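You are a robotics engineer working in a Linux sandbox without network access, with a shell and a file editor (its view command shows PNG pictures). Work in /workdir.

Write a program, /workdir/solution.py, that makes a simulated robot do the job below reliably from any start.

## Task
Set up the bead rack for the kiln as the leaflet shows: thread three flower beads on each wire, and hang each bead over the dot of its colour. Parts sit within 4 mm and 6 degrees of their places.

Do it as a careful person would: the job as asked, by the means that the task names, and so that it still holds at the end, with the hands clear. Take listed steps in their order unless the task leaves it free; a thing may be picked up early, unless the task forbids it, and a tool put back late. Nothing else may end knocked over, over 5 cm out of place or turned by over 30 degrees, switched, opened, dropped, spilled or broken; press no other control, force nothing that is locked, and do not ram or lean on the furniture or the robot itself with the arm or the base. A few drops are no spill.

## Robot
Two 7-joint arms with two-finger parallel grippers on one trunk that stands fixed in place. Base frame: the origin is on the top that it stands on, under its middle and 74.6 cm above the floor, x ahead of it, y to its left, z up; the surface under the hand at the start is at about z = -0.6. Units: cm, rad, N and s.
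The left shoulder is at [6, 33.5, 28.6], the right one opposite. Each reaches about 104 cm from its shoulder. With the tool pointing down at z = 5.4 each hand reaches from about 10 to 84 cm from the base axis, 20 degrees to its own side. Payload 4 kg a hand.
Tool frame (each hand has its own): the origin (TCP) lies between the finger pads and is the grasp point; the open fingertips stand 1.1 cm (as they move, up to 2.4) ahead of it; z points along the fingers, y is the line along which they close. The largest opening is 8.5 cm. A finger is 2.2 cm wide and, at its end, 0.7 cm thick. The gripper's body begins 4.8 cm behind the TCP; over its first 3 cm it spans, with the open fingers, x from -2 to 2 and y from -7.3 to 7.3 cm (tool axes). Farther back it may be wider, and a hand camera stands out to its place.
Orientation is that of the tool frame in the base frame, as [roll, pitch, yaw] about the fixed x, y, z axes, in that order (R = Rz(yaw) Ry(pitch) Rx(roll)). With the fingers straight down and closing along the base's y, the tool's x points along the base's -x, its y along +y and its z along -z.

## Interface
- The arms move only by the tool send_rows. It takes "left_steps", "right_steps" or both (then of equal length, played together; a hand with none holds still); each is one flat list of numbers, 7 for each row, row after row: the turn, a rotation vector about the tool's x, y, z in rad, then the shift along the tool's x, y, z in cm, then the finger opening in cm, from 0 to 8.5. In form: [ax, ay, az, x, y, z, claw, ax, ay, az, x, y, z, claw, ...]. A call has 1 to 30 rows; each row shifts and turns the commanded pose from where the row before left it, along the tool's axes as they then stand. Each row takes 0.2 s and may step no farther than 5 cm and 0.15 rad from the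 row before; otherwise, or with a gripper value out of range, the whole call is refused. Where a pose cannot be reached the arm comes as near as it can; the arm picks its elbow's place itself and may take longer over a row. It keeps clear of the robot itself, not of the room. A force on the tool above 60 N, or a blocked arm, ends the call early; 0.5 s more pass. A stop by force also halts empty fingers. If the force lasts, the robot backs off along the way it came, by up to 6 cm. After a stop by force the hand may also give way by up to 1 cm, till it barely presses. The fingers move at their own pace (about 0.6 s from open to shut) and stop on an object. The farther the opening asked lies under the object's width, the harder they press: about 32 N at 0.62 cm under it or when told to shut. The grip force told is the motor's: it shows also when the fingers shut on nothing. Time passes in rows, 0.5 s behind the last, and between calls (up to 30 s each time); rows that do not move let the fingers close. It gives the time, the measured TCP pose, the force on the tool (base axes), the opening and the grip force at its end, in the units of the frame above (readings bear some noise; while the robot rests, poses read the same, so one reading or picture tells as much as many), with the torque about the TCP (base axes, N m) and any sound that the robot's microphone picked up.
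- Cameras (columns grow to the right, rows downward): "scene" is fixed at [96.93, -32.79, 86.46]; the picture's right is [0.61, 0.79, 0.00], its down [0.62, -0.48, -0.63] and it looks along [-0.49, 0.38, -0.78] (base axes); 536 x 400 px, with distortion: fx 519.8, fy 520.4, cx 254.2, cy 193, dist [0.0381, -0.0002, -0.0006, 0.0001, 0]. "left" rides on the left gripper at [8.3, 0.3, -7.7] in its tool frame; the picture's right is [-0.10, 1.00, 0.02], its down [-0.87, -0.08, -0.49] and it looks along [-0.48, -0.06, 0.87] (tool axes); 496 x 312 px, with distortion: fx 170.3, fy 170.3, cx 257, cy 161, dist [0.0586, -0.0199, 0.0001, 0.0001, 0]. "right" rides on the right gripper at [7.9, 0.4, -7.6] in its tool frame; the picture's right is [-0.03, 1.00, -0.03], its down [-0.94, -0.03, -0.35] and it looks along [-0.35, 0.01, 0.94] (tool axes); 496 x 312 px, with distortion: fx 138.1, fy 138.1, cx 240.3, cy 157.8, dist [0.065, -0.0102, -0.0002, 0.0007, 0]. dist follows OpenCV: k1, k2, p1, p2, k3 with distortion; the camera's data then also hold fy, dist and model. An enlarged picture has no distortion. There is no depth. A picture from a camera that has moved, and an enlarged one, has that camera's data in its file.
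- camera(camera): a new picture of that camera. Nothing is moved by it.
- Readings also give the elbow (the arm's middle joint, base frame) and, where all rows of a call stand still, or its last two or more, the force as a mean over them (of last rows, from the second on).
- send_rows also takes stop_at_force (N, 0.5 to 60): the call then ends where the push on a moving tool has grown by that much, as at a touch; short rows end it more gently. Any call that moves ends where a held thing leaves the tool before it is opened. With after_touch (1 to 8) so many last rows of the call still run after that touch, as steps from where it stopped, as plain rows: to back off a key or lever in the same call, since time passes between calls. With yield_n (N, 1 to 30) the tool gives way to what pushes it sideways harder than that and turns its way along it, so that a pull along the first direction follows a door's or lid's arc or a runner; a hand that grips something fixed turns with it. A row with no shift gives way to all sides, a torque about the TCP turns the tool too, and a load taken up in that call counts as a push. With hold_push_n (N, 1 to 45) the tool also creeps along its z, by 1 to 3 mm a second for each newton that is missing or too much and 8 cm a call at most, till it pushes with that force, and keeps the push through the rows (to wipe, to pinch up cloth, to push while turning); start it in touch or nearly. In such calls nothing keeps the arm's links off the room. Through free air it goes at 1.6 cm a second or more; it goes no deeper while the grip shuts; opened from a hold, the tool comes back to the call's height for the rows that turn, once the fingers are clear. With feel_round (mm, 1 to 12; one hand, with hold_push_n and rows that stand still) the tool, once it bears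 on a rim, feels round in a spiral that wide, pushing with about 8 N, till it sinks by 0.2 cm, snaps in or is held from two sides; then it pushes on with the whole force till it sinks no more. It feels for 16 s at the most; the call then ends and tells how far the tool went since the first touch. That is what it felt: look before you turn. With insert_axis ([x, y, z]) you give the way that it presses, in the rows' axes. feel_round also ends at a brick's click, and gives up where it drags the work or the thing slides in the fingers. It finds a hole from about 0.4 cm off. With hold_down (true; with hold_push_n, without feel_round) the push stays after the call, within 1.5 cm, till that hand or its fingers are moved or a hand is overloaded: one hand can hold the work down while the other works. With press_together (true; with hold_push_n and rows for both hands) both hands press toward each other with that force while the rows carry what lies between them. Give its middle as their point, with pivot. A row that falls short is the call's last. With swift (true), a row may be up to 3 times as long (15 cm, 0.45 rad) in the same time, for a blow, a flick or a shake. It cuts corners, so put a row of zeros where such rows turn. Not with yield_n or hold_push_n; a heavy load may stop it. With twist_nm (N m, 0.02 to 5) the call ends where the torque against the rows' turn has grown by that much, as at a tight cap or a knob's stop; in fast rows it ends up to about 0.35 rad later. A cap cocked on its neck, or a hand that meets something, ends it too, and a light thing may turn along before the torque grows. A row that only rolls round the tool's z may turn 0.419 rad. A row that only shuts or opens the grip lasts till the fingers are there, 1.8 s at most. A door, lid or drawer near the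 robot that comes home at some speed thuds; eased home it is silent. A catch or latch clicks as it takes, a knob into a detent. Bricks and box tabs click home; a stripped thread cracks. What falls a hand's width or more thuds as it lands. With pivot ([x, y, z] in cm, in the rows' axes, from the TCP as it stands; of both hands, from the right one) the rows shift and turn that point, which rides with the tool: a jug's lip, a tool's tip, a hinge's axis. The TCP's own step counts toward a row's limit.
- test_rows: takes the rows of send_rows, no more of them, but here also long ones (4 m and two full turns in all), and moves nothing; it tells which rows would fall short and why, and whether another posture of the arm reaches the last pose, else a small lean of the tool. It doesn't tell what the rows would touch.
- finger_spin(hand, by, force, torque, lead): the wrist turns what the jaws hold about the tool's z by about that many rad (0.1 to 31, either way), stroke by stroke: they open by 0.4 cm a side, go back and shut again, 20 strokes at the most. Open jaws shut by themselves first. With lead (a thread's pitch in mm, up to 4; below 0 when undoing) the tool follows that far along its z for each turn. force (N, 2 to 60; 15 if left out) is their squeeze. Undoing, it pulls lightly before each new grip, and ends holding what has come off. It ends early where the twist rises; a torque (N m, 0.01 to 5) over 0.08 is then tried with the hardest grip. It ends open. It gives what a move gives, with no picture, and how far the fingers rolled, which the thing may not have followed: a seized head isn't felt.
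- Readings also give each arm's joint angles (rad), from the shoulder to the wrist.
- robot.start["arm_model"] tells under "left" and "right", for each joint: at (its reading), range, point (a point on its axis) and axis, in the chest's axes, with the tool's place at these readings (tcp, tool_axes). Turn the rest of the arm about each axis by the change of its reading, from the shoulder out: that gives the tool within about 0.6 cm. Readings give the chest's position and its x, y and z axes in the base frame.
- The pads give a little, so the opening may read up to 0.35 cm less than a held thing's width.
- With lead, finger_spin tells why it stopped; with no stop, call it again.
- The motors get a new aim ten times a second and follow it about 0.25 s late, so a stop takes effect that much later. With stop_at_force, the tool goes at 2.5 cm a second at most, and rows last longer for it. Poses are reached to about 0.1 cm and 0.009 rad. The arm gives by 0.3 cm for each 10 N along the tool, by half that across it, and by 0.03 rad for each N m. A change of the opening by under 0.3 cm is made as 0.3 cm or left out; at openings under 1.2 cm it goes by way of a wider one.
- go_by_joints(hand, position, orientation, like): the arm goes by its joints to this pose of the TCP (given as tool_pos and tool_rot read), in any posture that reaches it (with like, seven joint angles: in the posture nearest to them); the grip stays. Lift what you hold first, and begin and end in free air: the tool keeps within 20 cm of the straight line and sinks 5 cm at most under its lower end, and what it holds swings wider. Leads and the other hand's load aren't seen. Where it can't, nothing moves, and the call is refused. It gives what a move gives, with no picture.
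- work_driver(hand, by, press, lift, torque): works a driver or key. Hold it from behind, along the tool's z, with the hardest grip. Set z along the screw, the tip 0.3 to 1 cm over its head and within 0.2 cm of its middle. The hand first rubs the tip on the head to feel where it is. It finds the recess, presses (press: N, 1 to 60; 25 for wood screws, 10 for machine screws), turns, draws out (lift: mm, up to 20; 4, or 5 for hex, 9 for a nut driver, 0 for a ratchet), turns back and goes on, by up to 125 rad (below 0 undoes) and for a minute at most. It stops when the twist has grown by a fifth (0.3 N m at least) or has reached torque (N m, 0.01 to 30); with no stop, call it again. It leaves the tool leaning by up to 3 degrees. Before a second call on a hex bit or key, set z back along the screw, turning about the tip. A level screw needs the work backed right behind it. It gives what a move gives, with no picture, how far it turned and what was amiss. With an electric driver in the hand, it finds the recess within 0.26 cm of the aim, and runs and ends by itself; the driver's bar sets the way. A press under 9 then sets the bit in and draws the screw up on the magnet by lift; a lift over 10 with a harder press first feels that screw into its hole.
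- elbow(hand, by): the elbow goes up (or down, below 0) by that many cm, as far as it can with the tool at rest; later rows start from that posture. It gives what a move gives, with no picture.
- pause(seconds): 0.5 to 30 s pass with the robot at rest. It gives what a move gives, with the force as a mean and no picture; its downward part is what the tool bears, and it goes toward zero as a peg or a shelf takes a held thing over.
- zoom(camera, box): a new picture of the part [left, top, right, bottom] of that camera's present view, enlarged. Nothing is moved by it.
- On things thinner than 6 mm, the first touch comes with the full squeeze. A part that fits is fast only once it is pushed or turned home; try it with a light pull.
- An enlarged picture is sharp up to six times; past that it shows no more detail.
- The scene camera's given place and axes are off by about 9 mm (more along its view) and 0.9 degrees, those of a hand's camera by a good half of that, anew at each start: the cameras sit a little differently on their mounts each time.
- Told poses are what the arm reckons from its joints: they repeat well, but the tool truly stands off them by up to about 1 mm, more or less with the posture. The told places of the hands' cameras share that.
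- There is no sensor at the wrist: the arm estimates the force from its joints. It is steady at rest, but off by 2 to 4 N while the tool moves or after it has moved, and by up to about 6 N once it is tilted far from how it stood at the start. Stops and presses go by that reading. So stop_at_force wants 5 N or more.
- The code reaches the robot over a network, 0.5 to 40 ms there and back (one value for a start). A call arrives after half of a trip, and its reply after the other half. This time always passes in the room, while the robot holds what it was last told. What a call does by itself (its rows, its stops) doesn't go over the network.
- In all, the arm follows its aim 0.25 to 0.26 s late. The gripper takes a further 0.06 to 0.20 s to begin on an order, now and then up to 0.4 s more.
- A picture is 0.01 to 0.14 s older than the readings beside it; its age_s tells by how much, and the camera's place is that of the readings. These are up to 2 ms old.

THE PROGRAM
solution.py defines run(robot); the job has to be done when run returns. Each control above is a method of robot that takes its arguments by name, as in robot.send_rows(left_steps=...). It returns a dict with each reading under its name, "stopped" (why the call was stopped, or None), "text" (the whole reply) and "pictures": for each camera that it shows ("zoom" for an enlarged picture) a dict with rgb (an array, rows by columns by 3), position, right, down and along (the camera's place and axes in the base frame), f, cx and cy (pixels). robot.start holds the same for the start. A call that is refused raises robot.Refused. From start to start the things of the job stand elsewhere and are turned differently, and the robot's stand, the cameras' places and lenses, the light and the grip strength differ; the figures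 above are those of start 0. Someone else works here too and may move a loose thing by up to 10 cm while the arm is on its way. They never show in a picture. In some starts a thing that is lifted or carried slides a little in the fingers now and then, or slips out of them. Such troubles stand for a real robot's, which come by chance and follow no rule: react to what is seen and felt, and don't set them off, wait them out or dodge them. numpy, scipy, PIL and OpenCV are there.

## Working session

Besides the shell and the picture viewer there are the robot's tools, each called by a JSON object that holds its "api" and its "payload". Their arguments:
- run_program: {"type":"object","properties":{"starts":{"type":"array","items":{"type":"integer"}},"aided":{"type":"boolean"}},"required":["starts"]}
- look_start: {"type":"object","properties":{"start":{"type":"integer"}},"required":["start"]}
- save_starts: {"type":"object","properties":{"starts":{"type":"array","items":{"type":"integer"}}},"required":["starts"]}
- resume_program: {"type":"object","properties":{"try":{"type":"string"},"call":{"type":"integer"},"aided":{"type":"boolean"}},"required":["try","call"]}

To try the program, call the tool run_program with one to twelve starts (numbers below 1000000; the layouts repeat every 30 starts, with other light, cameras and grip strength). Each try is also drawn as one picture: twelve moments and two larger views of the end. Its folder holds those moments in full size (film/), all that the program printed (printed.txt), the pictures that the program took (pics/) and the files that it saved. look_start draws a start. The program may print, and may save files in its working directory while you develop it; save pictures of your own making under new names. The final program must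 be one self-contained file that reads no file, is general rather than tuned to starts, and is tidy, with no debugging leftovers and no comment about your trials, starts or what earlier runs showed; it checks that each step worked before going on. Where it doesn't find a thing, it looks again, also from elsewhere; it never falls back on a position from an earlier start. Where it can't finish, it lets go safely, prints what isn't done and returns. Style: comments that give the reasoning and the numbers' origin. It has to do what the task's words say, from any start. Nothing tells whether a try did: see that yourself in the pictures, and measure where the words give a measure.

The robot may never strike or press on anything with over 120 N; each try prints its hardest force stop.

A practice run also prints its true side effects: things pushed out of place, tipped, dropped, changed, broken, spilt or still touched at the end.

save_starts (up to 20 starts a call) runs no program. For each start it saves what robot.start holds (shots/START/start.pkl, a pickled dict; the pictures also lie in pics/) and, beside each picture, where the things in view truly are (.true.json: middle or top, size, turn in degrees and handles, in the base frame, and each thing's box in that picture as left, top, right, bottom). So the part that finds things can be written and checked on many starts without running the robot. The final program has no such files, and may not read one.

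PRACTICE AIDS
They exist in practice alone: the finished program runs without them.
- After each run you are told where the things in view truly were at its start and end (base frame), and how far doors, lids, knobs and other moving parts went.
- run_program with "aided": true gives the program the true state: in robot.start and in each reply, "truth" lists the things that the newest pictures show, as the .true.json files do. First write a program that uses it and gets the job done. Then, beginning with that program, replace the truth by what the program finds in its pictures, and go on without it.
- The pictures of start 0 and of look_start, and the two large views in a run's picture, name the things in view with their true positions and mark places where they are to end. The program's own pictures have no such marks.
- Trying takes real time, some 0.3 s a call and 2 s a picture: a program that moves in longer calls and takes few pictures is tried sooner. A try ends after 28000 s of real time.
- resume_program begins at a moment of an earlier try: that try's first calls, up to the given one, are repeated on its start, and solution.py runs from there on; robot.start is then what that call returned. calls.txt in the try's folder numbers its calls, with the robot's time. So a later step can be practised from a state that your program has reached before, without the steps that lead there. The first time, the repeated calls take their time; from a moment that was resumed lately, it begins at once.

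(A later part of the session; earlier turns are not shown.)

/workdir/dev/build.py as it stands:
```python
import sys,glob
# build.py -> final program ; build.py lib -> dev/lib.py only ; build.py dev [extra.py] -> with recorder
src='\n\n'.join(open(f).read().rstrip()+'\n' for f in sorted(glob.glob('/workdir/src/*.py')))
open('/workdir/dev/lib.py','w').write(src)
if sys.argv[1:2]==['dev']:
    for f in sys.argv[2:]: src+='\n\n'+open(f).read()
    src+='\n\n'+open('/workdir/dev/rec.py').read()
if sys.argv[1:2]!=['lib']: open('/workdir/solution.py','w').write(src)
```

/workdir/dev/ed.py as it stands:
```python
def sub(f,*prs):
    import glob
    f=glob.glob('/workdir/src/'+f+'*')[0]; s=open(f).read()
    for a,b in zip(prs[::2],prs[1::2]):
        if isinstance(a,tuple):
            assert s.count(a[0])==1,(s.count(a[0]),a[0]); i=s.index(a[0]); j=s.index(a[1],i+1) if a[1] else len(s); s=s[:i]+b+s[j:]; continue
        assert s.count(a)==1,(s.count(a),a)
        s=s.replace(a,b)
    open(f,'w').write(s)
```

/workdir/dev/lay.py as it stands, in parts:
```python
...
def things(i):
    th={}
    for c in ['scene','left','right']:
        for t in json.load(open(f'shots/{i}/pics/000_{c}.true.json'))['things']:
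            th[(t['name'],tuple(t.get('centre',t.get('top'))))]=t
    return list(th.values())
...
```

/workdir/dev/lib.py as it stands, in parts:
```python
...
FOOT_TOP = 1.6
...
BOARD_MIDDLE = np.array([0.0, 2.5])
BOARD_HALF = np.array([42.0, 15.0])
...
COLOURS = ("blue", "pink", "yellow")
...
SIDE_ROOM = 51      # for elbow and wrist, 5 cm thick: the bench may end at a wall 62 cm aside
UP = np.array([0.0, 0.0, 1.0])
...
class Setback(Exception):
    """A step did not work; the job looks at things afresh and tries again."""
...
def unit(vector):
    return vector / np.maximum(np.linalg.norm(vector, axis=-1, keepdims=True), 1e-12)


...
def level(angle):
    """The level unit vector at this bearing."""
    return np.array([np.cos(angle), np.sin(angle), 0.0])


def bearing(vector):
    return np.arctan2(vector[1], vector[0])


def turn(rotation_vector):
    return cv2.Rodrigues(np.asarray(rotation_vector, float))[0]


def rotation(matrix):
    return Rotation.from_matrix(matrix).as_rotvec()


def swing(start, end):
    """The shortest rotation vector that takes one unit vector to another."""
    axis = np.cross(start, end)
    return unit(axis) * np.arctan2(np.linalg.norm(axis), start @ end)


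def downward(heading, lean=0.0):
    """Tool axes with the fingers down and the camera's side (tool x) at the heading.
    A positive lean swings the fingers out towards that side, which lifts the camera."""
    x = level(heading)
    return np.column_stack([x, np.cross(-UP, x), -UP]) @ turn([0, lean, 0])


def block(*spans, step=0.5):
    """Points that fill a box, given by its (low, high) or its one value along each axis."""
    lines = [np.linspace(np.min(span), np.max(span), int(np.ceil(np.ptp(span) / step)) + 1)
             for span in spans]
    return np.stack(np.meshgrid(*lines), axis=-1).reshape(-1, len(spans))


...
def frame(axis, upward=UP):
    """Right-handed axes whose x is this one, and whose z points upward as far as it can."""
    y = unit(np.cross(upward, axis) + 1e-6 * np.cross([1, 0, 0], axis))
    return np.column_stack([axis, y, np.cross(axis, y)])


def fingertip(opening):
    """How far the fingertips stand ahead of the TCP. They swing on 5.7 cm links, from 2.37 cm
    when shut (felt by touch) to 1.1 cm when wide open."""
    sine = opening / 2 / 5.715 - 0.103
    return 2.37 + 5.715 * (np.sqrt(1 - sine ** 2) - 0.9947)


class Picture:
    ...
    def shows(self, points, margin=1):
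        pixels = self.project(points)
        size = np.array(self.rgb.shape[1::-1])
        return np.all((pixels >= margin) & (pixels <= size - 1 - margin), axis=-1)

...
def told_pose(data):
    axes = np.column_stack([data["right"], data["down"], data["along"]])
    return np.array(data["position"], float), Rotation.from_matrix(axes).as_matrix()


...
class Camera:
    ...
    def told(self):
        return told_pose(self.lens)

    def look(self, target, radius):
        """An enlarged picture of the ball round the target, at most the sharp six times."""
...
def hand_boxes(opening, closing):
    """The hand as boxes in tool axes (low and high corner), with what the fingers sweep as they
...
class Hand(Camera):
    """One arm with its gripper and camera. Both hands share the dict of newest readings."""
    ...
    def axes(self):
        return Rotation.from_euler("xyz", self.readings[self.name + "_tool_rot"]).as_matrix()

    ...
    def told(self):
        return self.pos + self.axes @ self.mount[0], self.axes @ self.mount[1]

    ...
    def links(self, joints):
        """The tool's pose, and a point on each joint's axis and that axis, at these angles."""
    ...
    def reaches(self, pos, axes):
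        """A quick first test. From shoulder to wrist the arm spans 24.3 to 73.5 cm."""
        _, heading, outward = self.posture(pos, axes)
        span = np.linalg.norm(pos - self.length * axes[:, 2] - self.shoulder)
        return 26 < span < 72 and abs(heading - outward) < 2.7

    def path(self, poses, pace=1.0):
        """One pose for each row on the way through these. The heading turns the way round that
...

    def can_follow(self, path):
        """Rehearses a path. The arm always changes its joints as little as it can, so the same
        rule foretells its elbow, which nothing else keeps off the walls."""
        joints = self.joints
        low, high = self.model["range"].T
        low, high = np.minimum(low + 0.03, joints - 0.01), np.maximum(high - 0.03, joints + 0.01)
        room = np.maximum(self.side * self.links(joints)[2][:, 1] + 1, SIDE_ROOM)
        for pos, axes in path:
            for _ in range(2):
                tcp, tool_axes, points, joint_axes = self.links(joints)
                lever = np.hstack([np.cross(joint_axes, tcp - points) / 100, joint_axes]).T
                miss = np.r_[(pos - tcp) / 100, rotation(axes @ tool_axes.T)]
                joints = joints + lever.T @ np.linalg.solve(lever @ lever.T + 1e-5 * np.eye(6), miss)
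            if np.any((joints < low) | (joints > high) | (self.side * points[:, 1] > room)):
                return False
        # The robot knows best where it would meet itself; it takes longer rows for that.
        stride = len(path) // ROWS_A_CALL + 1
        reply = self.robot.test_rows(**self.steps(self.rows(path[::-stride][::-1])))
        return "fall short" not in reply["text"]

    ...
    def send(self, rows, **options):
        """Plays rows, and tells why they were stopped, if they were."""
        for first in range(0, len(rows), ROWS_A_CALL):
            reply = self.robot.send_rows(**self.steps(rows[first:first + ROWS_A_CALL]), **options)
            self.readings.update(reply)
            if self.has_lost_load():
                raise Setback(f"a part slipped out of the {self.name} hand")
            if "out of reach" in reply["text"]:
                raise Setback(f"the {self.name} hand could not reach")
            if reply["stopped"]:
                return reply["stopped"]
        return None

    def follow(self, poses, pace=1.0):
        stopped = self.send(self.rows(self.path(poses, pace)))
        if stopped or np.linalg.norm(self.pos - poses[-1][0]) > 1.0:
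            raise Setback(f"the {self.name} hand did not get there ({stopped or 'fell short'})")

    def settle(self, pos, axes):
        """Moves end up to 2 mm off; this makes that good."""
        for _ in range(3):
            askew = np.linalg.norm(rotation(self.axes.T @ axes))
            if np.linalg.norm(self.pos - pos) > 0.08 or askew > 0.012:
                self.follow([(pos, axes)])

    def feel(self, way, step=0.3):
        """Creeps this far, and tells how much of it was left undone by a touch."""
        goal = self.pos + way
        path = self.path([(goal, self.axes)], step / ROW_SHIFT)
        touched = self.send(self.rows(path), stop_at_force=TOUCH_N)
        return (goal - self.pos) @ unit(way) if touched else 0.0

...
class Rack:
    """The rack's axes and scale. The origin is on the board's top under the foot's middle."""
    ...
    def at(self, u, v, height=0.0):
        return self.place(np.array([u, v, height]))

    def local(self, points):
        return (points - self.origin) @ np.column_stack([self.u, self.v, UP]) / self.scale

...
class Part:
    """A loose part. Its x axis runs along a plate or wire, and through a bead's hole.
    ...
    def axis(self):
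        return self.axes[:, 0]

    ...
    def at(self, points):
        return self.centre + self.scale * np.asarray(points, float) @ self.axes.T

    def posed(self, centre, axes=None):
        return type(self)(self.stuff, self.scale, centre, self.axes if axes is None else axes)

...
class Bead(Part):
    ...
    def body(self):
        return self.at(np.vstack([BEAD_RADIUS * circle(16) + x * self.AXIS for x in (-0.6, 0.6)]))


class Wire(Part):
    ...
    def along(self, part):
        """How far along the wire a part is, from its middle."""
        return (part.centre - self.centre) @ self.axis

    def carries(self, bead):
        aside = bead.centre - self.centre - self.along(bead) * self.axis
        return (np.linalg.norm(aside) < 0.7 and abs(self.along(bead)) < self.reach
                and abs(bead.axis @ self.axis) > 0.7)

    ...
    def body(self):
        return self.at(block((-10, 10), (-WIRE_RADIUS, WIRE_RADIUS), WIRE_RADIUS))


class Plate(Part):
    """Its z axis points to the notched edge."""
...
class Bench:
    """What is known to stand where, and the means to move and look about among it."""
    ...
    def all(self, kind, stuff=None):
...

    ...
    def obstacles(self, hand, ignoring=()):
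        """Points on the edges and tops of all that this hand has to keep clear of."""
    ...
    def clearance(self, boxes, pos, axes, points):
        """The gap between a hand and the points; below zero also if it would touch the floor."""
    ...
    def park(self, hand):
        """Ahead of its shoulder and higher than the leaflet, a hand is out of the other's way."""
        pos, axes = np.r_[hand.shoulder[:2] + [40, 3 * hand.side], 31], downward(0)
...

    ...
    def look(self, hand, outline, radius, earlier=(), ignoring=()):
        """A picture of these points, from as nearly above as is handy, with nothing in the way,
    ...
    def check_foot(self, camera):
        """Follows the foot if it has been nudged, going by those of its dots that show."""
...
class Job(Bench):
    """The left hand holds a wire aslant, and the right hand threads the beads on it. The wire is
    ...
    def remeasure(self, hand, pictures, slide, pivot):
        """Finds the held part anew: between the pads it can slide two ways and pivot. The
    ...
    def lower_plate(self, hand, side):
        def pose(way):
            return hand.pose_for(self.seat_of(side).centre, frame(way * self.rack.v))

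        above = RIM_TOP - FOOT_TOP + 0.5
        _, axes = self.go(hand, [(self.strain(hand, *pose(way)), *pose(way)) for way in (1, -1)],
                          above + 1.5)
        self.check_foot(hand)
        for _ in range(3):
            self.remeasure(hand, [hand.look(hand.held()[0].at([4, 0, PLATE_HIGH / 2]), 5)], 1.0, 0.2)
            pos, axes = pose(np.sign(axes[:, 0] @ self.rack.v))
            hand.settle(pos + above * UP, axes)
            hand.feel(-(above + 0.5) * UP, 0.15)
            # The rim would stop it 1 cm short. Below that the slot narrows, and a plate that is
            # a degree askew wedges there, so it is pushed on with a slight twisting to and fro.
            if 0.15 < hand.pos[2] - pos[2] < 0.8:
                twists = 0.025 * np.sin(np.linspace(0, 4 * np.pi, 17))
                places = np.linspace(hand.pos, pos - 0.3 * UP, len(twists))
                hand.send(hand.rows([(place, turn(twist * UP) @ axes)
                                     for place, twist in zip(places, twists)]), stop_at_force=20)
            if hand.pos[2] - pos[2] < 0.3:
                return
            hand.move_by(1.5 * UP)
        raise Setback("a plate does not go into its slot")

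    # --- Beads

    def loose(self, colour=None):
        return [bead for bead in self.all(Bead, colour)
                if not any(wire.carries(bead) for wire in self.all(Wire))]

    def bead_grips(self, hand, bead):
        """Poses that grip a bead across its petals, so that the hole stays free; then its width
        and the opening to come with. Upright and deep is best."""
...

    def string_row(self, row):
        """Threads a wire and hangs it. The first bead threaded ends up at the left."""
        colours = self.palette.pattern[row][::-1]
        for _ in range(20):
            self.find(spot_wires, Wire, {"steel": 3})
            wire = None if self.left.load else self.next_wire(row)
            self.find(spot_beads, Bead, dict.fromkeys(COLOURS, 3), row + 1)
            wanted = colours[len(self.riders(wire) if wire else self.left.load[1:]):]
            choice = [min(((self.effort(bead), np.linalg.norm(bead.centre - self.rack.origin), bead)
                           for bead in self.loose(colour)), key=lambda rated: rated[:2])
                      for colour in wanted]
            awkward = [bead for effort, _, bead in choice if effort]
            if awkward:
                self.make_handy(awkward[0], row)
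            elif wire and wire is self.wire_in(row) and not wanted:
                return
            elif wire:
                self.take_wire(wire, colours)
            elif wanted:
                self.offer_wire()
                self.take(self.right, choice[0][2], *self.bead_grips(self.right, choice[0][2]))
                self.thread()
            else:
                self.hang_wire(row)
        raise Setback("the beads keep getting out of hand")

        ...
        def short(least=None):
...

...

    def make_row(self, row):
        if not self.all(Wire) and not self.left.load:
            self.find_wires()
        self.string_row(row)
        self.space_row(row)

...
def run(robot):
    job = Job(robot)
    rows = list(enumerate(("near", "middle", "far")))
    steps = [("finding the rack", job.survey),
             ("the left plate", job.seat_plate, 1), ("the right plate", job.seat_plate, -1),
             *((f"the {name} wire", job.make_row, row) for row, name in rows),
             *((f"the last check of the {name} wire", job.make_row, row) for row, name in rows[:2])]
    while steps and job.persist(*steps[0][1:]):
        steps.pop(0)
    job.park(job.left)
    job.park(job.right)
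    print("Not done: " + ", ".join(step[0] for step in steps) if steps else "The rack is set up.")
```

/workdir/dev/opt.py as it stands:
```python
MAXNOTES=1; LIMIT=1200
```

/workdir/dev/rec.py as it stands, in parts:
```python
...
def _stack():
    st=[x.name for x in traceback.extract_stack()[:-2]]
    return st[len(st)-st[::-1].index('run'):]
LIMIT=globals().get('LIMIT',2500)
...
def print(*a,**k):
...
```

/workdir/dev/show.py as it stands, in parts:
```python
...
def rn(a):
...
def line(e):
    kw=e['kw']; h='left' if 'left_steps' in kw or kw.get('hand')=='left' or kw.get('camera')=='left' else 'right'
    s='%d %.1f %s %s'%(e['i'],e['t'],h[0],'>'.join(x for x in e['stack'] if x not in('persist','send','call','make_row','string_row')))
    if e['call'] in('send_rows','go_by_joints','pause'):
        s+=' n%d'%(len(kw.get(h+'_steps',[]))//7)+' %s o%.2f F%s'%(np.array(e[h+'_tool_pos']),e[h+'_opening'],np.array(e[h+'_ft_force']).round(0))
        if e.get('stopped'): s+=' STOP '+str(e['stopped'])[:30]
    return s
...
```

```bash
cd /workdir; cat dev/lay.py; python3 - <<'EOF'
import sys; sys.path.insert(0,'dev')
from show import *
r=rn('4')
print([ (e['i'],e['call']) for e in r.log[208:]])
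print(r.start['truth'][:3] if isinstance(r.start['truth'],list) else r.start['truth'])
print({k:(type(v).__name__) for k,v in r.start.items()})
print(r.start['arm_model']['left']['range'])
print([ (e['i'],e['right_grasp_force'],e['left_grasp_force']) for e in r.log if 'grip' in e['stack']])
EOF
ls shots/4 shots/4/pics; cat shots/4/pics/*scene.true.json | head -30
```

```text
import pickle,json,numpy as np,cv2
def things(i):
    th={}
    for c in ['scene','left','right']:
        for t in json.load(open(f'shots/{i}/pics/000_{c}.true.json'))['things']:
            th[(t['name'],tuple(t.get('centre',t.get('top'))))]=t
    return list(th.values())
if __name__=='__main__':
  ims=[]
  for i in range(30):
    s=pickle.load(open(f'shots/{i}/start.pkl','rb'))
    im=np.full((270,330,3),255,np.uint8)
    P=lambda x,y:(int(165-y*2.4),int(250-x*2.4))
    for t in things(i):
        c=t['centre'];a=np.radians(t['yaw']);sx,sy=t['size'][:2]
        if 'plate' in t['name']: pass
        R=np.array([[np.cos(a),-np.sin(a)],[np.sin(a),np.cos(a)]])
        pts=[P(*(np.array(c[:2])+R@np.array([u*sx/2,v*sy/2]))) for u,v in [(-1,-1),(1,-1),(1,1),(-1,1)]]
        col=(0,0,0)
        if 'flower' in t['name']: col=(0,0,255) if t['tilt'] else (0,160,0)
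        if 'leaf' in t['name']: col=(255,0,0)
        cv2.polylines(im,[np.array(pts)],True,col,1)
    for y in (33.5,-33.5): cv2.circle(im,P(6,y),8,(0,0,0),-1)
    for h in ('left','right'): cv2.drawMarker(im,P(*s[h+'_tool_pos'][:2]),(255,0,255),0,8)
    cv2.putText(im,str(i),(5,20),0,0.6,(0,0,0),2); cv2.rectangle(im,(0,0),(329,269),(128,128,128))
    ims.append(im)
  cv2.imwrite('dev/v.png',np.vstack([np.hstack(ims[r*5:r*5+5]) for r in range(6)]))
  names={}
  for i in range(40):
    for t in things(i): names.setdefault(t['name'],[]).append((i,t['size']))
  for n,v in names.items(): print(n,len(v),np.min([x[1] for x in v],0),np.max([x[1] for x in v],0))
  for i in range(40):
    print(i,len([t for t in things(i) if 'flower' in t['name']]),[t['tilt'] for t in things(i) if t['tilt'] and 'wire' not in t['name']],end='; ')
[(209, 'send_rows'), (210, 'send_rows'), (211, 'send_rows'), (212, 'send_rows'), (213, 'send_rows')]
[{'name': 'notched end plate', 'centre': [43.6, -14.3, 3.5], 'size': [1.3, 13.4, 6.3], 'yaw': 72.0, 'tilt': 0, 'foot_top_z': [0.4, 6.7]}, {'name': 'notched end plate', 'centre': [45.1, -22.2, 3.5], 'size': [1.3, 13.4, 6.3], 'yaw': -107.0, 'tilt': 0, 'foot_top_z': [0.4, 6.7]}, {'name': 'bead wire', 'centre': [41.8, 25.8, 2.1], 'size': [19.1, 0.4, 0.4], 'yaw': -92.0, 'tilt': 15, 'foot_top_z': [1.9, 2.3]}]
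{'stopped': 'NoneType', 'text': 'str', 'time': 'float', 'left_tool_pos': 'list', 'left_tool_rot': 'list', 'left_ft_force': 'list', 'left_moment': 'list', 'left_opening': 'float', 'left_grasp_force': 'float', 'left_joint angles': 'list', 'left_elbow': 'list', 'right_tool_pos': 'list', 'right_tool_rot': 'list', 'right_ft_force': 'list', 'right_moment': 'list', 'right_opening': 'float', 'right_grasp_force': 'float', 'right_joint angles': 'list', 'right_elbow': 'list', 'chest position': 'list', 'chest axes': 'list', 'truth': 'list', 'pictures': 'dict', 'arm_model': 'dict'}
[[-3.05433, 3.05433], [-2.19911, 2.19911], [-3.05433, 3.05433], [0.03491, 2.53073], [-3.05433, 3.05433], [-2.04204, 2.04204], [-3.05433, 3.05433]]
[(75, 88.6, 0.1), (82, 0.1, 0.0), (97, 88.7, 0.0), (107, 0.1, 0.0), (211, 0.0, 84.0), (212, 0.0, 83.4)]
shots/4:
pics
start.pkl

shots/4/pics:
000_left.json
000_left.png
000_left.true.json
000_right.json
000_right.png
000_right.true.json
000_scene.json
000_scene.png
000_scene.true.json
{"time_s": 0.0, "things": [{"name": "notched end plate", "centre": [43.6, -14.3, 3.5], "size": [1.3, 13.4, 6.3], "yaw": 72.0, "tilt": 0, "foot_top_z": [0.4, 6.7], "box": [206, 163, 261, 203]}, {"name": "notched end plate", "centre": [45.1, -22.2, 3.5], "size": [1.3, 13.4, 6.3], "yaw": -107.0, "tilt": 0, "foot_top_z": [0.4, 6.7], "box": [179, 153, 234, 193]}, {"name": "bead wire", "centre": [41.8, 25.8, 2.1], "size": [19.1, 0.4, 0.4], "yaw": -92.0, "tilt": 15, "foot_top_z": [1.9, 2.3], "box": [345, 244, 429, 297]}, {"name": "flower bead", "centre": [36.7, -28.4, 1.1], "size": [2.8, 2.6, 1.3], "yaw": 149.0, "tilt": 0, "foot_top_z": [0.4, 1.7], "box": [212, 153, 222, 158]}, {"name": "flower bead", "centre": [35.4, 23.2, -0.1], "size": [2.8, 2.6, 1.3], "yaw": -102.0, "tilt": 0, "foot_top_z":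 [-0.7, 0.6], "box": [381, 247, 397, 260]}, {"name": "flower bead", "centre": [47.0, -39.4, 1.1], "size": [2.8, 2.6, 1.3], "yaw": -147.0, "tilt": 0, "foot_top_z": [0.4, 1.7], "box": [153, 152, 165, 163]}, {"name": "bead wire", "centre": [45.6, 25.7, 2.1], "size": [19.1, 0.4, 0.4], "yaw": -92.0, "tilt": 15, "foot_top_z": [1.9, 2.3], "box": [333, 254, 417, 309]}, {"name": "flower bead", "centre": [63.5, 15.4, 1.1], "size": [2.8, 2.6, 1.3], "yaw": -23.0, "tilt": 0, "foot_top_z": [0.4, 1.7], "box": [261, 301, 276, 317]}, {"name": "flower bead", "centre": [49.2, -33.6, 1.1], "size": [2.8, 2.6, 1.3], "yaw": -173.0, "tilt": 0, "foot_top_z": [0.4, 1.7], "box": [160, 165, 172, 175]}, {"name": "flower bead", "centre": [63.7, 24.6, 1.1], "size": [2.8, 2.6, 1.3], "yaw": -73.0, "tilt": 0, "foot_top_z": [0.4, 1.7], "box": [298, 331, 316, 348]}, {"name": "bead wire", "centre": [49.5, 25.6, 2.1], "size": [19.1, 0.4, 0.4], "yaw": -92.0, "tilt": 15, "foot_top_z": [1.9, 2.3], "box": [321, 264, 405, 321]}, {"name": "flower bead", "centre": [60.9, -25.5, 1.1], "size": [2.8, 2.6, 1.3], "yaw": -75.0, "tilt": 0, "foot_top_z": [0.4, 1.7], "box": [140, 199, 153, 211]}, {"name": "flower bead", "centre": [61.2, 6.6, 1.1], "size": [2.8, 2.6, 1.3], "yaw": 93.0, "tilt": 0, "foot_top_z": [0.4, 1.7], "box": [237, 270, 252, 284]}, {"name": "flower bead", "centre": [61.8, -19.4, 1.1], "size": [2.8, 2.6, 1.3], "yaw": 45.0, "tilt": 0, "foot_top_z": [0.4, 1.7], "box": [152, 213, 166, 225]}, {"name": "bead rack foot", "centre": [48.6, -0.2, 1.6], "size": [20.0, 16.2, 2.5], "yaw": 88.0, "tilt": 0, "foot_top_z": [0.4, 2.9], "box": [205, 191, 322, 274]}, {"name": "bead rack board", "centre": [51.0, -0.3, 1.1], "size": [80.2, 28.6, 3.6], "yaw": 88.0, "tilt": 0, "foot_top_z": [-0.7, 2.9], "box": [98, 142, 463, 414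]}]}
```

```bash
cd /workdir && cat > dev/fake.py <<'EOF'
"""Kinematic stand-in: checks planning on saved layouts. fake.py [-v] [-s SEED] [-p SLIPPROB] starts..."""
import sys,os,pickle,time,traceback
os.environ['OMP_NUM_THREADS']='1'; os.environ['OPENBLAS_NUM_THREADS']='1'
sys.path.insert(0,'/workdir/dev'); os.chdir('/workdir')
import lib
from lib import *
from lay import things
np.set_printoptions(precision=2,suppress=True,linewidth=200)
V='-v' in sys.argv
def stack():
    st=[x.name for x in traceback.extract_stack()[:-2]]
    return '>'.join(x for x in st[st.index('run')+1:] if x not in('persist','send','make_row','string_row','follow','send_rows'))
class Fake:
    class Refused(Exception): pass
    def __init__(s,i,seed=0,slip=0):
        s.i=i; s.rng=np.random.default_rng(seed*100+i); s.slip=slip
        s.start=pickle.load(open(f'shots/{i}/start.pkl','rb')); s.R={k:v for k,v in s.start.items() if k!='pictures'}
        s.H={n:Hand(s,n,s.R) for n in('left','right')}; s.t=0; s.n=0; s.warn={}; s.near=(99,'')
        T=things(i); foot=[t for t in T if 'foot' in t['name']][0]; sc=foot['size'][0]/21
        s.rack=Rack([*foot['centre'][:2],foot['foot_top_z'][0]],np.radians(foot['yaw']),sc); s.P=[]; s.cups=[]
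        cols=list(s.rng.permutation(COLOURS*3))
        for t in T:
            c=np.array(t['centre'],float); a=np.radians(t['yaw'])
            if 'plate' in t['name']: s.P.append(Plate('wood',sc,c,frame(level(a+np.pi/2))))
            elif 'wire' in t['name']: s.P.append(Wire('steel',sc,c,frame(level(a))))
            elif 'flower' in t['name']:
                l=s.rack.local(c)[:2]-BOARD_MIDDLE; k=np.argmax(abs(l)-BOARD_HALF); out=np.sign(l[k])*[s.rack.u,s.rack.v][k]; tl=np.radians(t['tilt'])
                if t['foot_top_z'][1]-t['foot_top_z'][0]>2.5: tl=np.pi/2-tl if tl<0.6 else tl
                s.P.append(Bead(str(cols.pop()),sc,c,frame(np.cos(tl)*UP+np.sin(tl)*out)))
            elif 'rack' not in t['name'] and 'leaf' not in t['name']:
                s.cups.append(c+block(*[(-x/2,x/2) for x in t['size']],step=1)@turn(a*UP).T*[.85,.85,1])
        while cols: s.P.append(Bead(str(cols.pop()),sc,s.rack.at(-12+6*len(cols),14.5,.7),frame(UP)))
        for p in s.P: p.by=None; p.on=None
    def note(s,k): s.warn[k]=s.warn.get(k,0)+1
    def ik(s,h,q,pos,axes):
        lo,hi=h.model['range'].T
        for _ in range(4):
            tcp,ta,pts,ja=h.links(q); J=np.hstack([np.cross(ja,tcp-pts)/100,ja]).T; m=np.r_[(pos-tcp)/100,rotation(axes@ta.T)]
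            if np.linalg.norm(m)<3e-4: break
            q=np.clip(q+J.T@np.linalg.solve(J@J.T+1e-5*np.eye(6),m),lo,hi)
        return q,np.linalg.norm(m)<0.01,pts
    def put(s,h,pos,axes,q):
        s.R[h.name+'_tool_pos']=pos; s.R[h.name+'_tool_rot']=Rotation.from_matrix(axes).as_euler('xyz'); s.R[h.name+'_joint angles']=q
        for p in s.P:
            if p.by is h: p.centre=pos+axes@p.loc[0]; p.axes=axes@p.loc[1]
        for p in s.P:
            if p.on and not p.by: p.centre=p.on.centre+p.x*p.on.axis-0.2*UP; p.axes=p.on.axes
    def reply(s,text='',stopped=None): s.n+=1; return dict(s.R,text=text,stopped=stopped,time=s.t)
    def test_rows(s,**kw): return s.send_rows(test=True,**kw)
    def send_rows(s,test=False,stop_at_force=None,**kw):
        if s.t>4000: raise KeyboardInterrupt
        n='left' if 'left_steps' in kw else 'right'; h=s.H[n]; o=s.H['left' if n=='right' else 'right']; pos,axes,q=h.pos,h.axes,h.joints; stopped=None; text=''
        rows=np.reshape(kw[n+'_steps'],(-1,7)); assert len(rows)<=30
        for r in rows:
            if not test: assert np.linalg.norm(r[:3])<=.15 and np.linalg.norm(r[3:6])<=5,r
            pos=pos+axes@r[3:6]; axes=axes@turn(r[:3]); q,ok,pts=s.ik(h,q,pos,axes)
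            if not ok: text='would fall short' if test else 'out of reach'; break
            if test: continue
            s.t+=0.2; s.put(h,pos,axes,q); s.fingers(h,r[6]); held=[p for p in s.P if p.by is h]
            B=hand_boxes(h.opening,h.opening)
            def gap(P):
                l=((P-pos)@axes)[:,None]; return np.maximum(B[:,0]-l,l-B[:,1]).max(2).min()
            for p in s.P:
                if p.by is not h and not(p.on and p.on.by is h) and np.linalg.norm(p.centre-pos)<22 and gap(p.body())<-0.12: s.note('hit %s %s'%(p.name,stack()))
            for c in s.cups:
                if np.linalg.norm(c.mean(0)-pos)<25 and gap(c)<0.5: s.note('CUP '+stack())
            if np.linalg.norm(o.pos-pos)<40:
                g=gap(o.pos+np.vstack([block(*b.T,step=2.5) for b in hand_boxes(o.opening,o.opening)])@o.axes.T)
                if g<s.near[0]: s.near=(round(g,1),stack())
            if abs(pts[:,1]).max()>54: s.note('wide '+stack())
            if held and stop_at_force and isinstance(held[0],Plate) and abs(s.rack.local(held[0].centre)[0])<10 and s.rack.local(held[0].centre)[2]<FOOT_TOP+3.3: stopped='force'; break
            if held and not held[0].on and s.rack.local(held[0].centre)[2]>6 and s.rng.random()<s.slip:
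                s.drop(held[0]); s.R[n+'_opening']=r[6]; stopped='the held thing left the tool'; s.note('slip '+held[0].name); break
        if not test:
            s.t+=.5
            if V: _print('%.0f'%s.t,n[0],stack(),len(rows),h.pos,'o%.1f'%h.opening,h.joints,text)
        return s.reply(text,stopped)
    def floor(s,c): return Bench.floor(type('B',(),dict(board=s.rack,rack=s.rack)),c)
    def drop(s,p):
        p.by=None; c=p.centre+s.rng.normal(size=3)*1.5; sc=p.scale; a=s.rng.uniform(0,7)
        if isinstance(p,Bead): p.on=None; p.axes=frame(UP); c[2]=s.floor(c)+.7*sc
        if isinstance(p,Plate): p.axes=frame(level(bearing(p.axis)+s.rng.normal()*.2))@turn([s.rng.choice([-1,1])*np.pi/2,0,0]); p.centre=c; c[2]=s.floor(p.body()).max()+.7*sc
        if isinstance(p,Wire):
            p.axes=frame(level(bearing(p.axis)+s.rng.normal()*.3)); p.centre=c; c[2]=s.floor(p.body()).max()+(1.2 if any(b.on is p for b in s.P) else .19)*sc
        p.centre=c
    def fingers(s,h,ask):
        held=[p for p in s.P if p.by is h]; key=h.name+'_opening'
        if held and ask<=h.opening: return
        if held:
            p=held[0]; p.by=None
            if getattr(p,'also',None) not in(None,h): p.by=p.also; p.loc=(p.centre-p.by.pos)@p.by.axes,p.by.axes.T@p.axes; p.also=None
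            elif isinstance(p,Bead):
                w=[w for w in s.P if isinstance(w,Wire) and w.carries(p)]
                if w:
                    w=w[0]; p.x=w.along(p)
                    if w.by: sg=np.sign(w.axis[2]); p.x=(w.by.pos-w.centre)@w.axis+sg*(1.1+(sum(b.on is w for b in s.P)+.5)*1.4*p.scale)
                    p.on=w
                else: p.axes=frame(UP); p.centre[2]=s.floor(p.centre)+.7*p.scale
        elif ask<h.opening-.05:
            for p in s.P:
                l=(p.body()-h.pos)@h.axes; k=(abs(l[:,0])<1.15)&(l[:,2]<fingertip(1))&(l[:,2]>-2)&(abs(l[:,1])<h.opening/2+.1)
                if k.sum()>3 and ask<np.ptp(l[k,1])+.05:
                    ask={Bead:2.8*p.scale,Wire:.36}.get(type(p),np.ptp(l[k,1]))
                    if p.by: p.also=h
                    else: p.by=h; p.loc=(p.centre-h.pos)@h.axes,h.axes.T@p.axes
                    break
        s.R[key]=ask
    def go_by_joints(s,hand,position,orientation,like):
        h=s.H[hand]; q=np.array(like); p0,a0,_,_=h.links(q); pos,axes=h.pos,h.axes
        for k in np.linspace(0,1,20): q,ok,_=s.ik(h,q,p0+k*(pos-p0),turn(k*rotation(axes@a0.T))@a0)
        s.put(h,pos,axes,q); s.t+=3; s.note('joints'); return s.reply()
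    def zoom(s,camera,box):
        L=s.start['pictures'][camera]; eye,ax=s.H[camera].told() if camera in s.H else told_pose(L); k=L['rgb'].shape[1]/(box[2]-box[0])/8
        return dict(s.reply(),pictures=dict(zoom=dict(rgb=L['rgb'][::8,::8],position=eye,right=ax[:,0],down=ax[:,1],along=ax[:,2],f=L['f']*k,cx=(L['cx']-box[0])*k,cy=(L['cy']-box[1])*k)))
def fitted(g,pics,pal,shifts,turns=()):
    S=np.reshape(shifts,(-1,3)); best=g.posed(g.centre); d0=9e9
    for p in F.P:
        if type(p) is type(g) and p.stuff==g.stuff and all(q.shows(p.body()).mean()>.2 for q in pics):
            d=p.centre-g.centre; k=np.clip(np.linalg.lstsq(S.T,d,rcond=None)[0],-1,1)
            if np.linalg.norm(k@S-d)<.5 and np.linalg.norm(d)<d0:
                d0=np.linalg.norm(d); ax=p.axis*np.sign(p.axis@g.axis+1e-9); A=turn(swing(g.axis,ax))@g.axes if len(turns) else g.axes
                if isinstance(p,Plate):
                    if p.axes[:,2]@g.axes[:,2]<.5: continue
                    A=frame(ax,p.axes[:,2])
                best=g.posed(g.centre+k@S,A); best.match=.9-np.linalg.norm(k@S-d)
    return best
def spotter(cls):
    def f(pics,pal,board,rack): return [p.posed(p.centre+[.2,.1,0]) for p in F.P if isinstance(p,cls) and not p.by and F.rack.local(p.centre)[2]<(6 if cls is Plate else 4) and any(q.shows(p.body()).all() for q in pics)]
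    return f
def calibrate(s):
    s.board=s.rack=F.rack; s.palette=type('P',(),dict(pattern=[['pink','yellow','blue'],['yellow','blue','pink'],['blue','pink','yellow']])); s.park(s.left); s.park(s.right)
    global JOB; JOB=s
Part.fitted=fitted; Bench.calibrate=calibrate; Bench.check_foot=lambda s,*a:None
lib.spot_beads,lib.spot_plates,lib.spot_wires=map(spotter,(Bead,Plate,Wire))
_print=print
def say(*a):
    m=' '.join(a); F.said.append(m)
    if 'Setback' in m:
        tb=[x.name for x in traceback.extract_tb(sys.exc_info()[2])]; F.said[-1]=m[9:50]+'@'+'>'.join(tb[2:])
    if V: _print('***',F.said[-1])
    if len(F.said)>MAXN: raise KeyboardInterrupt
lib.print=say; MAXN=3
def one(i,seed=0,slip=0):
    global F
    F=Fake(i,seed,slip); F.said=[]; t=time.process_time()
    try: lib.run(F)
    except KeyboardInterrupt: pass
    except Exception: F.said.append(''.join(traceback.format_exc().splitlines(True)[-6:]))
    said=[]
    for m in F.said:
        if m not in said: said.append(m)
    return '%d t=%.0f cpu=%.0f near=%s %s %s'%(i,F.t,time.process_time()-t,F.near if F.near[0]<2.5 else F.near[0],' | '.join(said).replace('The rack is set up.','OK'),F.warn or '')
if __name__=='__main__':
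    A=[a for a in sys.argv[1:] if a!='-v']; o={}
    while A and A[0] in('-s','-p','-n'): o[A[0]]=float(A[1]); A=A[2:]
    MAXN=o.get('-n',3); S=[(int(a),int(o.get('-s',0)),o.get('-p',0)) for a in (A or range(30))]
    if len(S)==1: _print(one(*S[0]))
    else:
        from multiprocessing import Pool
        with Pool(2) as P:
            for r in P.starmap(one,S,1): _print(r,flush=True)
EOF
python3 dev/fake.py -v 4 | tail -8 | cut -c1-250
```

```text
*** the left hand finds no way to where it is@string_row>offer_wire>go
126 r recover>grip 1 [ 46.   -35.99  31.  ] o4.5 [-0.1   0.23 -0.03  1.58  0.01  1.33  0.07] 
127 r recover>move_by 1 [ 46.   -35.99  31.  ] o4.5 [-0.1   0.23 -0.03  1.58  0.01  1.33  0.07] 
*** the left hand finds no way to where it is@string_row>offer_wire>go
128 r recover>grip 1 [ 46.   -35.99  31.  ] o5.5 [-0.1   0.23 -0.03  1.58  0.01  1.33  0.07] 
128 r recover>move_by 1 [ 46.   -35.99  31.  ] o5.5 [-0.1   0.23 -0.03  1.58  0.01  1.33  0.07] 
*** the left hand finds no way to where it is@string_row>offer_wire>go
4 t=128 cpu=5 near=3.2 the left hand finds no way to where it is@string_row>offer_wire>go 
```

```bash
cd /workdir && cat > /tmp/d.py <<'EOF'
import sys; sys.path.insert(0,'dev')
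import fake; from fake import *
og=Bench.go
def go(s,hand,options,hover=0.0,boxes=None,ignoring=(),pace=1.0):
    try: return og(s,hand,options,hover,boxes,ignoring,pace)
    except NoWay:
        pts=s.obstacles(hand,ignoring); B=hand_boxes(hand.asked,hand.asked) if boxes is None else boxes
        for c,pos,axes in sorted(options,key=lambda o:o[0])[:5]:
            q=hand.joints
            for p,a in hand.path([(np.r_[hand.pos[:2],14],hand.axes),(pos,axes)]): q,ok,P=fake.F.ik(hand,q,p,a)
            print(pos,hand.reaches(pos,axes),s.clearance(B,pos,axes,pts),q,ok,P[:,1],hand.length)
        raise KeyboardInterrupt
Bench.go=go
print(one(int(sys.argv[1])))
EOF
python3 /tmp/d.py 4
```

```text
[54.32 18.74 11.1 ] True 2.0 [-0.87  1.23 -1.03  1.81 -0.19  0.54  1.85] True [33.01 33.36 48.93 63.73 51.3  45.16 30.86] 30.95000807655988
[52.81 18.32 11.1 ] True 2.0 [-0.96  1.25 -1.11  2.05 -0.15  0.18  1.73] True [33.01 33.32 50.05 66.1  50.89 43.31 29.78] 30.95000807655988
[55.89 18.85 11.1 ] True 2.0 [-0.75  1.23 -0.96  1.56 -0.18  0.86  1.9 ] True [33.01 33.4  47.4  60.53 50.54 45.65 31.15] 30.95000807655988
[51.41 17.61 11.1 ] True 2.0 [-0.96  1.27 -1.14  2.27 -0.03 -0.22  1.51] True [33.01 33.32 50.14 66.29 48.87 40.17 27.96] 30.95000807655988
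4 t=124 cpu=3 near=3.2  
```

```bash
cd /workdir && cat > dev/exp_elbow.py <<'EOF'
def run(robot):
    j=Job(robot); np.set_printoptions(precision=2,suppress=True)
    def sh(h,t): _print(t,h.readings['time'],h.pos,h.joints,h.readings[h.name+'_elbow'])
    for h,P,hd,L in ((j.right,[52,-14,32],-1.4,-0.52),(j.left,[54,25,24],-1.4,1.05)):
        h.follow([(np.array(P,float),downward(hd))]); sh(h,'go')
        for k in (1,2,3):
            h.follow([(np.array(P,float),downward(hd,L*k/3))]); sh(h,'lean')
            r=robot.elbow(hand=h.name,by=20); h.readings.update(r); sh(h,'elbow'); _print('   ',r['text'].splitlines()[-1][:150],r['stopped'])
EOF
python3 dev/build.py dev dev/exp_elbow.py
```

```text
(no output)
```

{"api": "run_program", "payload": {"starts": [4], "aided": true}}

```text
start 4: the program ran to its end; ended at 22 s after 16 calls; force stops 0; side effects: none; picture: runs/015_start4/film.png
truly, at the start (base frame, cm): notched end plate middle [43.6, -14.3, 3.5], turned 72.0 degrees; notched end plate middle [45.1, -22.2, 3.5], turned -107.0 degrees; bead wire middle [41.8, 25.8, 2.1], turned -92.0 degrees; flower bead middle [36.7, -28.4, 1.1], turned 149.0 degrees; flower bead middle [35.4, 23.2, -0.1], turned -102.0 degrees; flower bead middle [47.0, -39.4, 1.1], turned -147.0 degrees; bead wire middle [45.6, 25.7, 2.1], turned -92.0 degrees; flower bead middle [63.5, 15.4, 1.1], turned -23.0 degrees; flower bead middle [49.2, -33.6, 1.1], turned -173.0 degrees; flower bead middle [63.7, 24.6, 1.1], turned -73.0 degrees; bead wire middle [49.5, 25.6, 2.1], turned -92.0 degrees; flower bead middle [60.9, -25.5, 1.1], turned -75.0 degrees; flower bead middle [61.2, 6.6, 1.1], turned 93.0 degrees; flower bead middle [61.8, -19.4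, 1.1], turned 45.0 degrees; bead rack foot middle [48.6, -0.2, 1.6], turned 88.0 degrees; bead rack board middle [51.0, -0.3, 1.1], turned 88.0 degrees
truly, at the end (base frame, cm): notched end plate middle [43.6, -14.3, 3.5], turned 72.0 degrees; notched end plate middle [45.1, -22.2, 3.5], turned -107.0 degrees; bead wire middle [41.8, 25.8, 2.1], turned -92.0 degrees; flower bead middle [36.7, -28.4, 1.1], turned 149.0 degrees; flower bead middle [35.4, 23.2, -0.1], turned -102.0 degrees; flower bead middle [47.0, -39.4, 1.1], turned -147.0 degrees; bead wire middle [45.6, 25.7, 2.1], turned -92.0 degrees; flower bead middle [63.5, 15.4, 1.1], turned -23.0 degrees; flower bead middle [49.2, -33.6, 1.1], turned -173.0 degrees; flower bead middle [63.7, 24.6, 1.1], turned -73.0 degrees; bead wire middle [49.5, 25.6, 2.1], turned -92.0 degrees; flower bead middle [60.9, -25.5, 1.1], turned -75.0 degrees; flower bead middle [61.2, 6.6, 1.1], turned 93.0 degrees; flower bead middle [61.8, -19.4, 1.1], turned 45.0 degrees; bead rack foot middle [48.6, -0.2, 1.6], turned 88.0 degrees; bead rack board middle [51.0, -0.3, 1.1], turned 88.0 degrees
go 7.4 [ 52.02 -14.02  31.98] [ 0.5   0.46  0.19  1.23 -0.08  1.46 -1.73] [22.59, -24.6, 66.3]
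lean 8.5 [ 51.98 -14.03  31.98] [ 0.38  0.43  0.15  1.28 -0.23  1.43 -1.6 ] [22.71, -27.0, 66.81]
elbow 9.3 [ 51.99 -14.02  31.96] [ 0.38  0.43  0.15  1.28 -0.23  1.43 -1.6 ] [22.71, -26.9, 66.71]
    chest axes: [[1.0, 0.0, 0.0], [0.0, 1.0, 0.0], [0.0, 0.0, 1.0]] None
lean 10.3 [ 52.03 -13.95  32.05] [ 0.25  0.43  0.12  1.32 -0.41  1.42 -1.48] [23.29, -29.21, 66.79]
elbow 11.1 [ 52.01 -13.95  32.03] [ 0.25  0.43  0.12  1.32 -0.41  1.42 -1.48] [23.29, -29.21, 66.79]
    chest axes: [[1.0, 0.0, 0.0], [0.0, 1.0, 0.0], [0.0, 0.0, 1.0]] None
lean 12.0 [ 52.01 -14.03  31.98] [ 0.13  0.45  0.08  1.36 -0.56  1.43 -1.34] [24.3, -31.1, 66.4]
elbow 12.8 [ 51.99 -14.07  31.99] [ 0.13  0.45  0.08  1.36 -0.56  1.43 -1.34] [24.21, -31.1, 66.51]
    chest axes: [[1.0, 0.0, 0.0], [0.0, 1.0, 0.0], [0.0, 0.0, 1.0]] None
go 15.9 [53.99 25.01 24.  ] [ 0.04  0.49 -0.19  1.45  0.09  1.22  1.16] [25.6, 32.8, 65.8]
lean 17.0 [54.02 25.   24.03] [-0.26  0.46 -0.32  1.57 -0.22  1.07  1.48] [23.8, 38.39, 66.29]
elbow 17.8 [54.01 25.02 24.02] [-0.27  0.46 -0.32  1.58 -0.23  1.06  1.49] [23.71, 38.49, 66.42]
    chest axes: [[1.0, 0.0, 0.0], [0.0, 1.0, 0.0], [0.0, 0.0, 1.0]] None
lean 19.0 [53.98 24.98 24.01] [-0.56  0.55 -0.47  1.66 -0.54  1.04  1.85] [24.11, 45.1, 64.6]
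elbow 20.1 [54.   24.99 23.99] [-0.43  0.52 -0.27  1.66 -0.65  1.1   1.94] [24.6, 42.3, 65.19]
    chest axes: [[1.0, 0.0, 0.0], [0.0, 1.0, 0.0], [0.0, 0.0, 1.0]] None
lean 21.2 [53.99 24.93 24.06] [-0.65  0.69 -0.38  1.72 -0.88  1.18  2.25] [26.92, 49.6, 61.09]
elbow 22.4 [54.   24.98 23.99] [-0.53  0.66 -0.2   1.72 -0.97  1.26  2.32] [28.0, 46.59, 61.8]
    chest axes: [[1.0, 0.0, 0.0], [0.0, 1.0, 0.0], [0.0, 0.0, 1.0]] None
real 18 s cpu 0 s
```

```bash
cd /workdir && cat > /tmp/e.py <<'EOF'
import sys; sys.path.insert(0,'dev')
from ed import sub
sub('15',('''    def can_follow(self, path):''','''        # The robot knows best'''),'''    def nearer(self, joints, pos, axes, lift=False):
        """One step of the joints towards a pose, by the arm's own rule: it changes them as little
        as it can. Also gives the joints' places, and how far the elbow stands out of the upright
        plane through shoulder and wrist. Lifting the elbow brings that down to 4 cm."""
        tcp, tool_axes, points, joint_axes = self.links(joints)
        lever = np.hstack([np.cross(joint_axes, tcp - points) / 100, joint_axes]).T
        miss = np.r_[(pos - tcp) / 100, rotation(axes @ tool_axes.T)]
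        normal = unit(np.cross(UP, points[5] - self.shoulder))
        swivel = (points[3] - self.shoulder) @ normal
        if lift:
            sway = np.cross(joint_axes, points[3] - points) @ normal * (np.arange(7) < 3)
            lever = np.vstack([lever, sway / 100])
            miss = np.r_[miss, (np.clip(swivel, -4, 4) - swivel) / 100]
        change = lever.T @ np.linalg.solve(lever @ lever.T + 1e-5 * np.eye(len(miss)), miss)
        return joints + change, points, abs(swivel)

    def rehearse(self, path):
        """Cuts a path into legs between which the elbow has to be lifted, for nothing else keeps
        it off the walls. Also tells whether the arm has room and its joints have range."""
        joints, legs, fits = self.joints, [[]], True
        low, high = self.model["range"].T
        low, high = np.minimum(low + 0.03, joints - 0.01), np.maximum(high - 0.03, joints + 0.01)
        _, points, swivel = self.nearer(joints, self.pos, self.axes)
        room = np.maximum(self.side * points[:, 1] + 1, SIDE_ROOM)
        for pose in path:
            if swivel > 12 or swivel > 6 and self.side * points[3, 1] > SIDE_ROOM - 6:
                legs.append([])
                for _ in range(3):
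                    joints = self.nearer(joints, *self.links(joints)[:2], lift=True)[0]
            for _ in range(2):
                joints, points, swivel = self.nearer(joints, *pose)
            legs[-1].append(pose)
            fits &= np.all((low < joints) & (joints < high) & (self.side * points[:, 1] < room))
        return legs, fits

    def can_follow(self, path):
        if not self.rehearse(path)[1]:
            return False
''',
('''        stopped = self.send(self.rows(self.path(poses, pace)))''','''    def settle('''),
'''        for index, leg in enumerate(self.rehearse(self.path(poses, pace))[0]):
            if index:
                with suppress(self.robot.Refused):
                    self.readings.update(self.robot.elbow(hand=self.name, by=20))
            stopped = self.send(self.rows(leg))
            if stopped or leg and np.linalg.norm(self.pos - leg[-1][0]) > 1.0:
                raise Setback(f"the {self.name} hand did not get there ({stopped or 'fell short'})")

''')
sub('50',('''        self.check_foot(hand)
        for _ in range(3):''','''    # --- Beads'''),'''        self.check_foot(hand)
        self.remeasure(hand, [hand.look(hand.held()[0].at(Plate.landmark), 12)], 1.5, 0.25)
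        pos, axes = pose(np.sign(axes[:, 0] @ self.rack.v))
        hand.settle(pos + above * UP, axes)
        hand.feel(-(above + 0.6) * UP, 0.15)
        # The rim would stop it 1 cm short. Below that the slot narrows, and a plate that is
        # a degree askew wedges there, so it is pushed on with a slight twisting to and fro.
        if 0.15 < hand.pos[2] - pos[2] < 0.8:
            twists = 0.025 * np.sin(np.linspace(0, 4 * np.pi, 17))
            places = np.linspace(hand.pos, pos - 0.3 * UP, len(twists))
            hand.send(hand.rows([(place, turn(twist * UP) @ axes)
                                 for place, twist in zip(places, twists)]), stop_at_force=20)

''')
s=open('dev/fake.py').read()
s=s.replace('''    def zoom(s,''','''    def elbow(s,hand,by):
        h=s.H[hand]; q=h.joints
        for _ in range(4): q=h.nearer(q,h.pos,h.axes,True)[0]
        s.put(h,h.pos,h.axes,q); s.t+=1.2; s.note('elbow'); return s.reply()
    def zoom(s,''')
open('dev/fake.py','w').write(s)
EOF
python3 /tmp/e.py && python3 dev/build.py lib && time python3 dev/fake.py 4 0 1 2 | cut -c1-900
```

```text
4 t=534 cpu=12 near=(np.float64(0.1), 'worker>starmapstar>one>run>take_wire>take>go') OK {'elbow': 4, 'hit wire worker>starmapstar>one>run>thread>feel': 17, 'hit wire worker>starmapstar>one>run>thread>grip': 9, 'joints': 1}
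0 t=536 cpu=16 near=4.5 OK {'elbow': 3, 'hit wire worker>starmapstar>one>run>thread>feel': 18, 'hit wire worker>starmapstar>one>run>thread>grip': 9, 'joints': 1}
1 t=526 cpu=13 near=4.4 OK {'elbow': 13, 'hit wire worker>starmapstar>one>run>thread>feel': 17, 'hit wire worker>starmapstar>one>run>thread>grip': 9, 'joints': 1}
2 t=622 cpu=16 near=(np.float64(1.2), 'worker>starmapstar>one>run>make_handy>take>go') OK {'elbow': 6, 'hit wire worker>starmapstar>one>run>thread>feel': 18, 'hit wire worker>starmapstar>one>run>thread>grip': 9, 'joints': 3}
real	0m32.122s
user	0m57.464s
sys	0m0.180s
```

```bash
cd /workdir && python3 - <<'EOF'
s=open('dev/fake.py').read()
s=s.replace("st[st.index('run')+1:]","st[len(st)-st[::-1].index('run'):]").replace("s.near=(round(g,1),stack())","s.near=(float(round(g,1)),stack(),round(s.t))")
s=s.replace("if p.by is not h and not(p.on","if p.by is not h and not(p.by and held and isinstance(p,Wire)) and not(p.on")
open('dev/fake.py','w').write(s)
EOF
python3 dev/fake.py -v 4 > /tmp/o.txt; tail -1 /tmp/o.txt; T=$(tail -1 /tmp/o.txt | sed 's/.*, \([0-9]*\)).*/\1/'); grep -B4 -A1 "^$T \|^$((T+1)) " /tmp/o.txt | cut -c1-200 | head -12; python3 dev/build.py dev dev/opt.py
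```

```text
4 t=534 cpu=13 near=(0.1, 'take_wire>take>go', 409) OK {'elbow': 4, 'hit wire thread>grip': 9, 'joints': 1}
405 l make_handy>lay_bead>feel 5 [ 54.6  -19.47   3.09] o2.7 [ 0.91  1.31  0.46  0.46 -0.45  1.42  0.37] 
406 l make_handy>lay_bead>release>grip 1 [ 54.6  -19.47   3.09] o3.9 [ 0.91  1.31  0.46  0.46 -0.45  1.42  0.37] 
406 l make_handy>lay_bead>release>move_by 1 [ 54.6  -19.47   6.59] o3.9 [ 0.9   1.28  0.46  0.41 -0.44  1.49  0.36] 
408 l make_handy>lay_bead>inspect>look>go 5 [ 51.36 -14.5   13.9 ] o3.9 [ 0.98  1.    0.49  0.83 -0.41  1.38  0.47] 
409 l make_handy>lay_bead>inspect>look>go 4 [ 44.04 -18.39  13.9 ] o3.9 [ 1.12  0.96  0.49  0.94 -0.41  1.33  0.36] 
412 l take_wire>take>go 14 [41.91 28.94  7.34] o1.5 [ 0.38  0.52  0.37  2.12 -0.34  0.56  1.84] 
```

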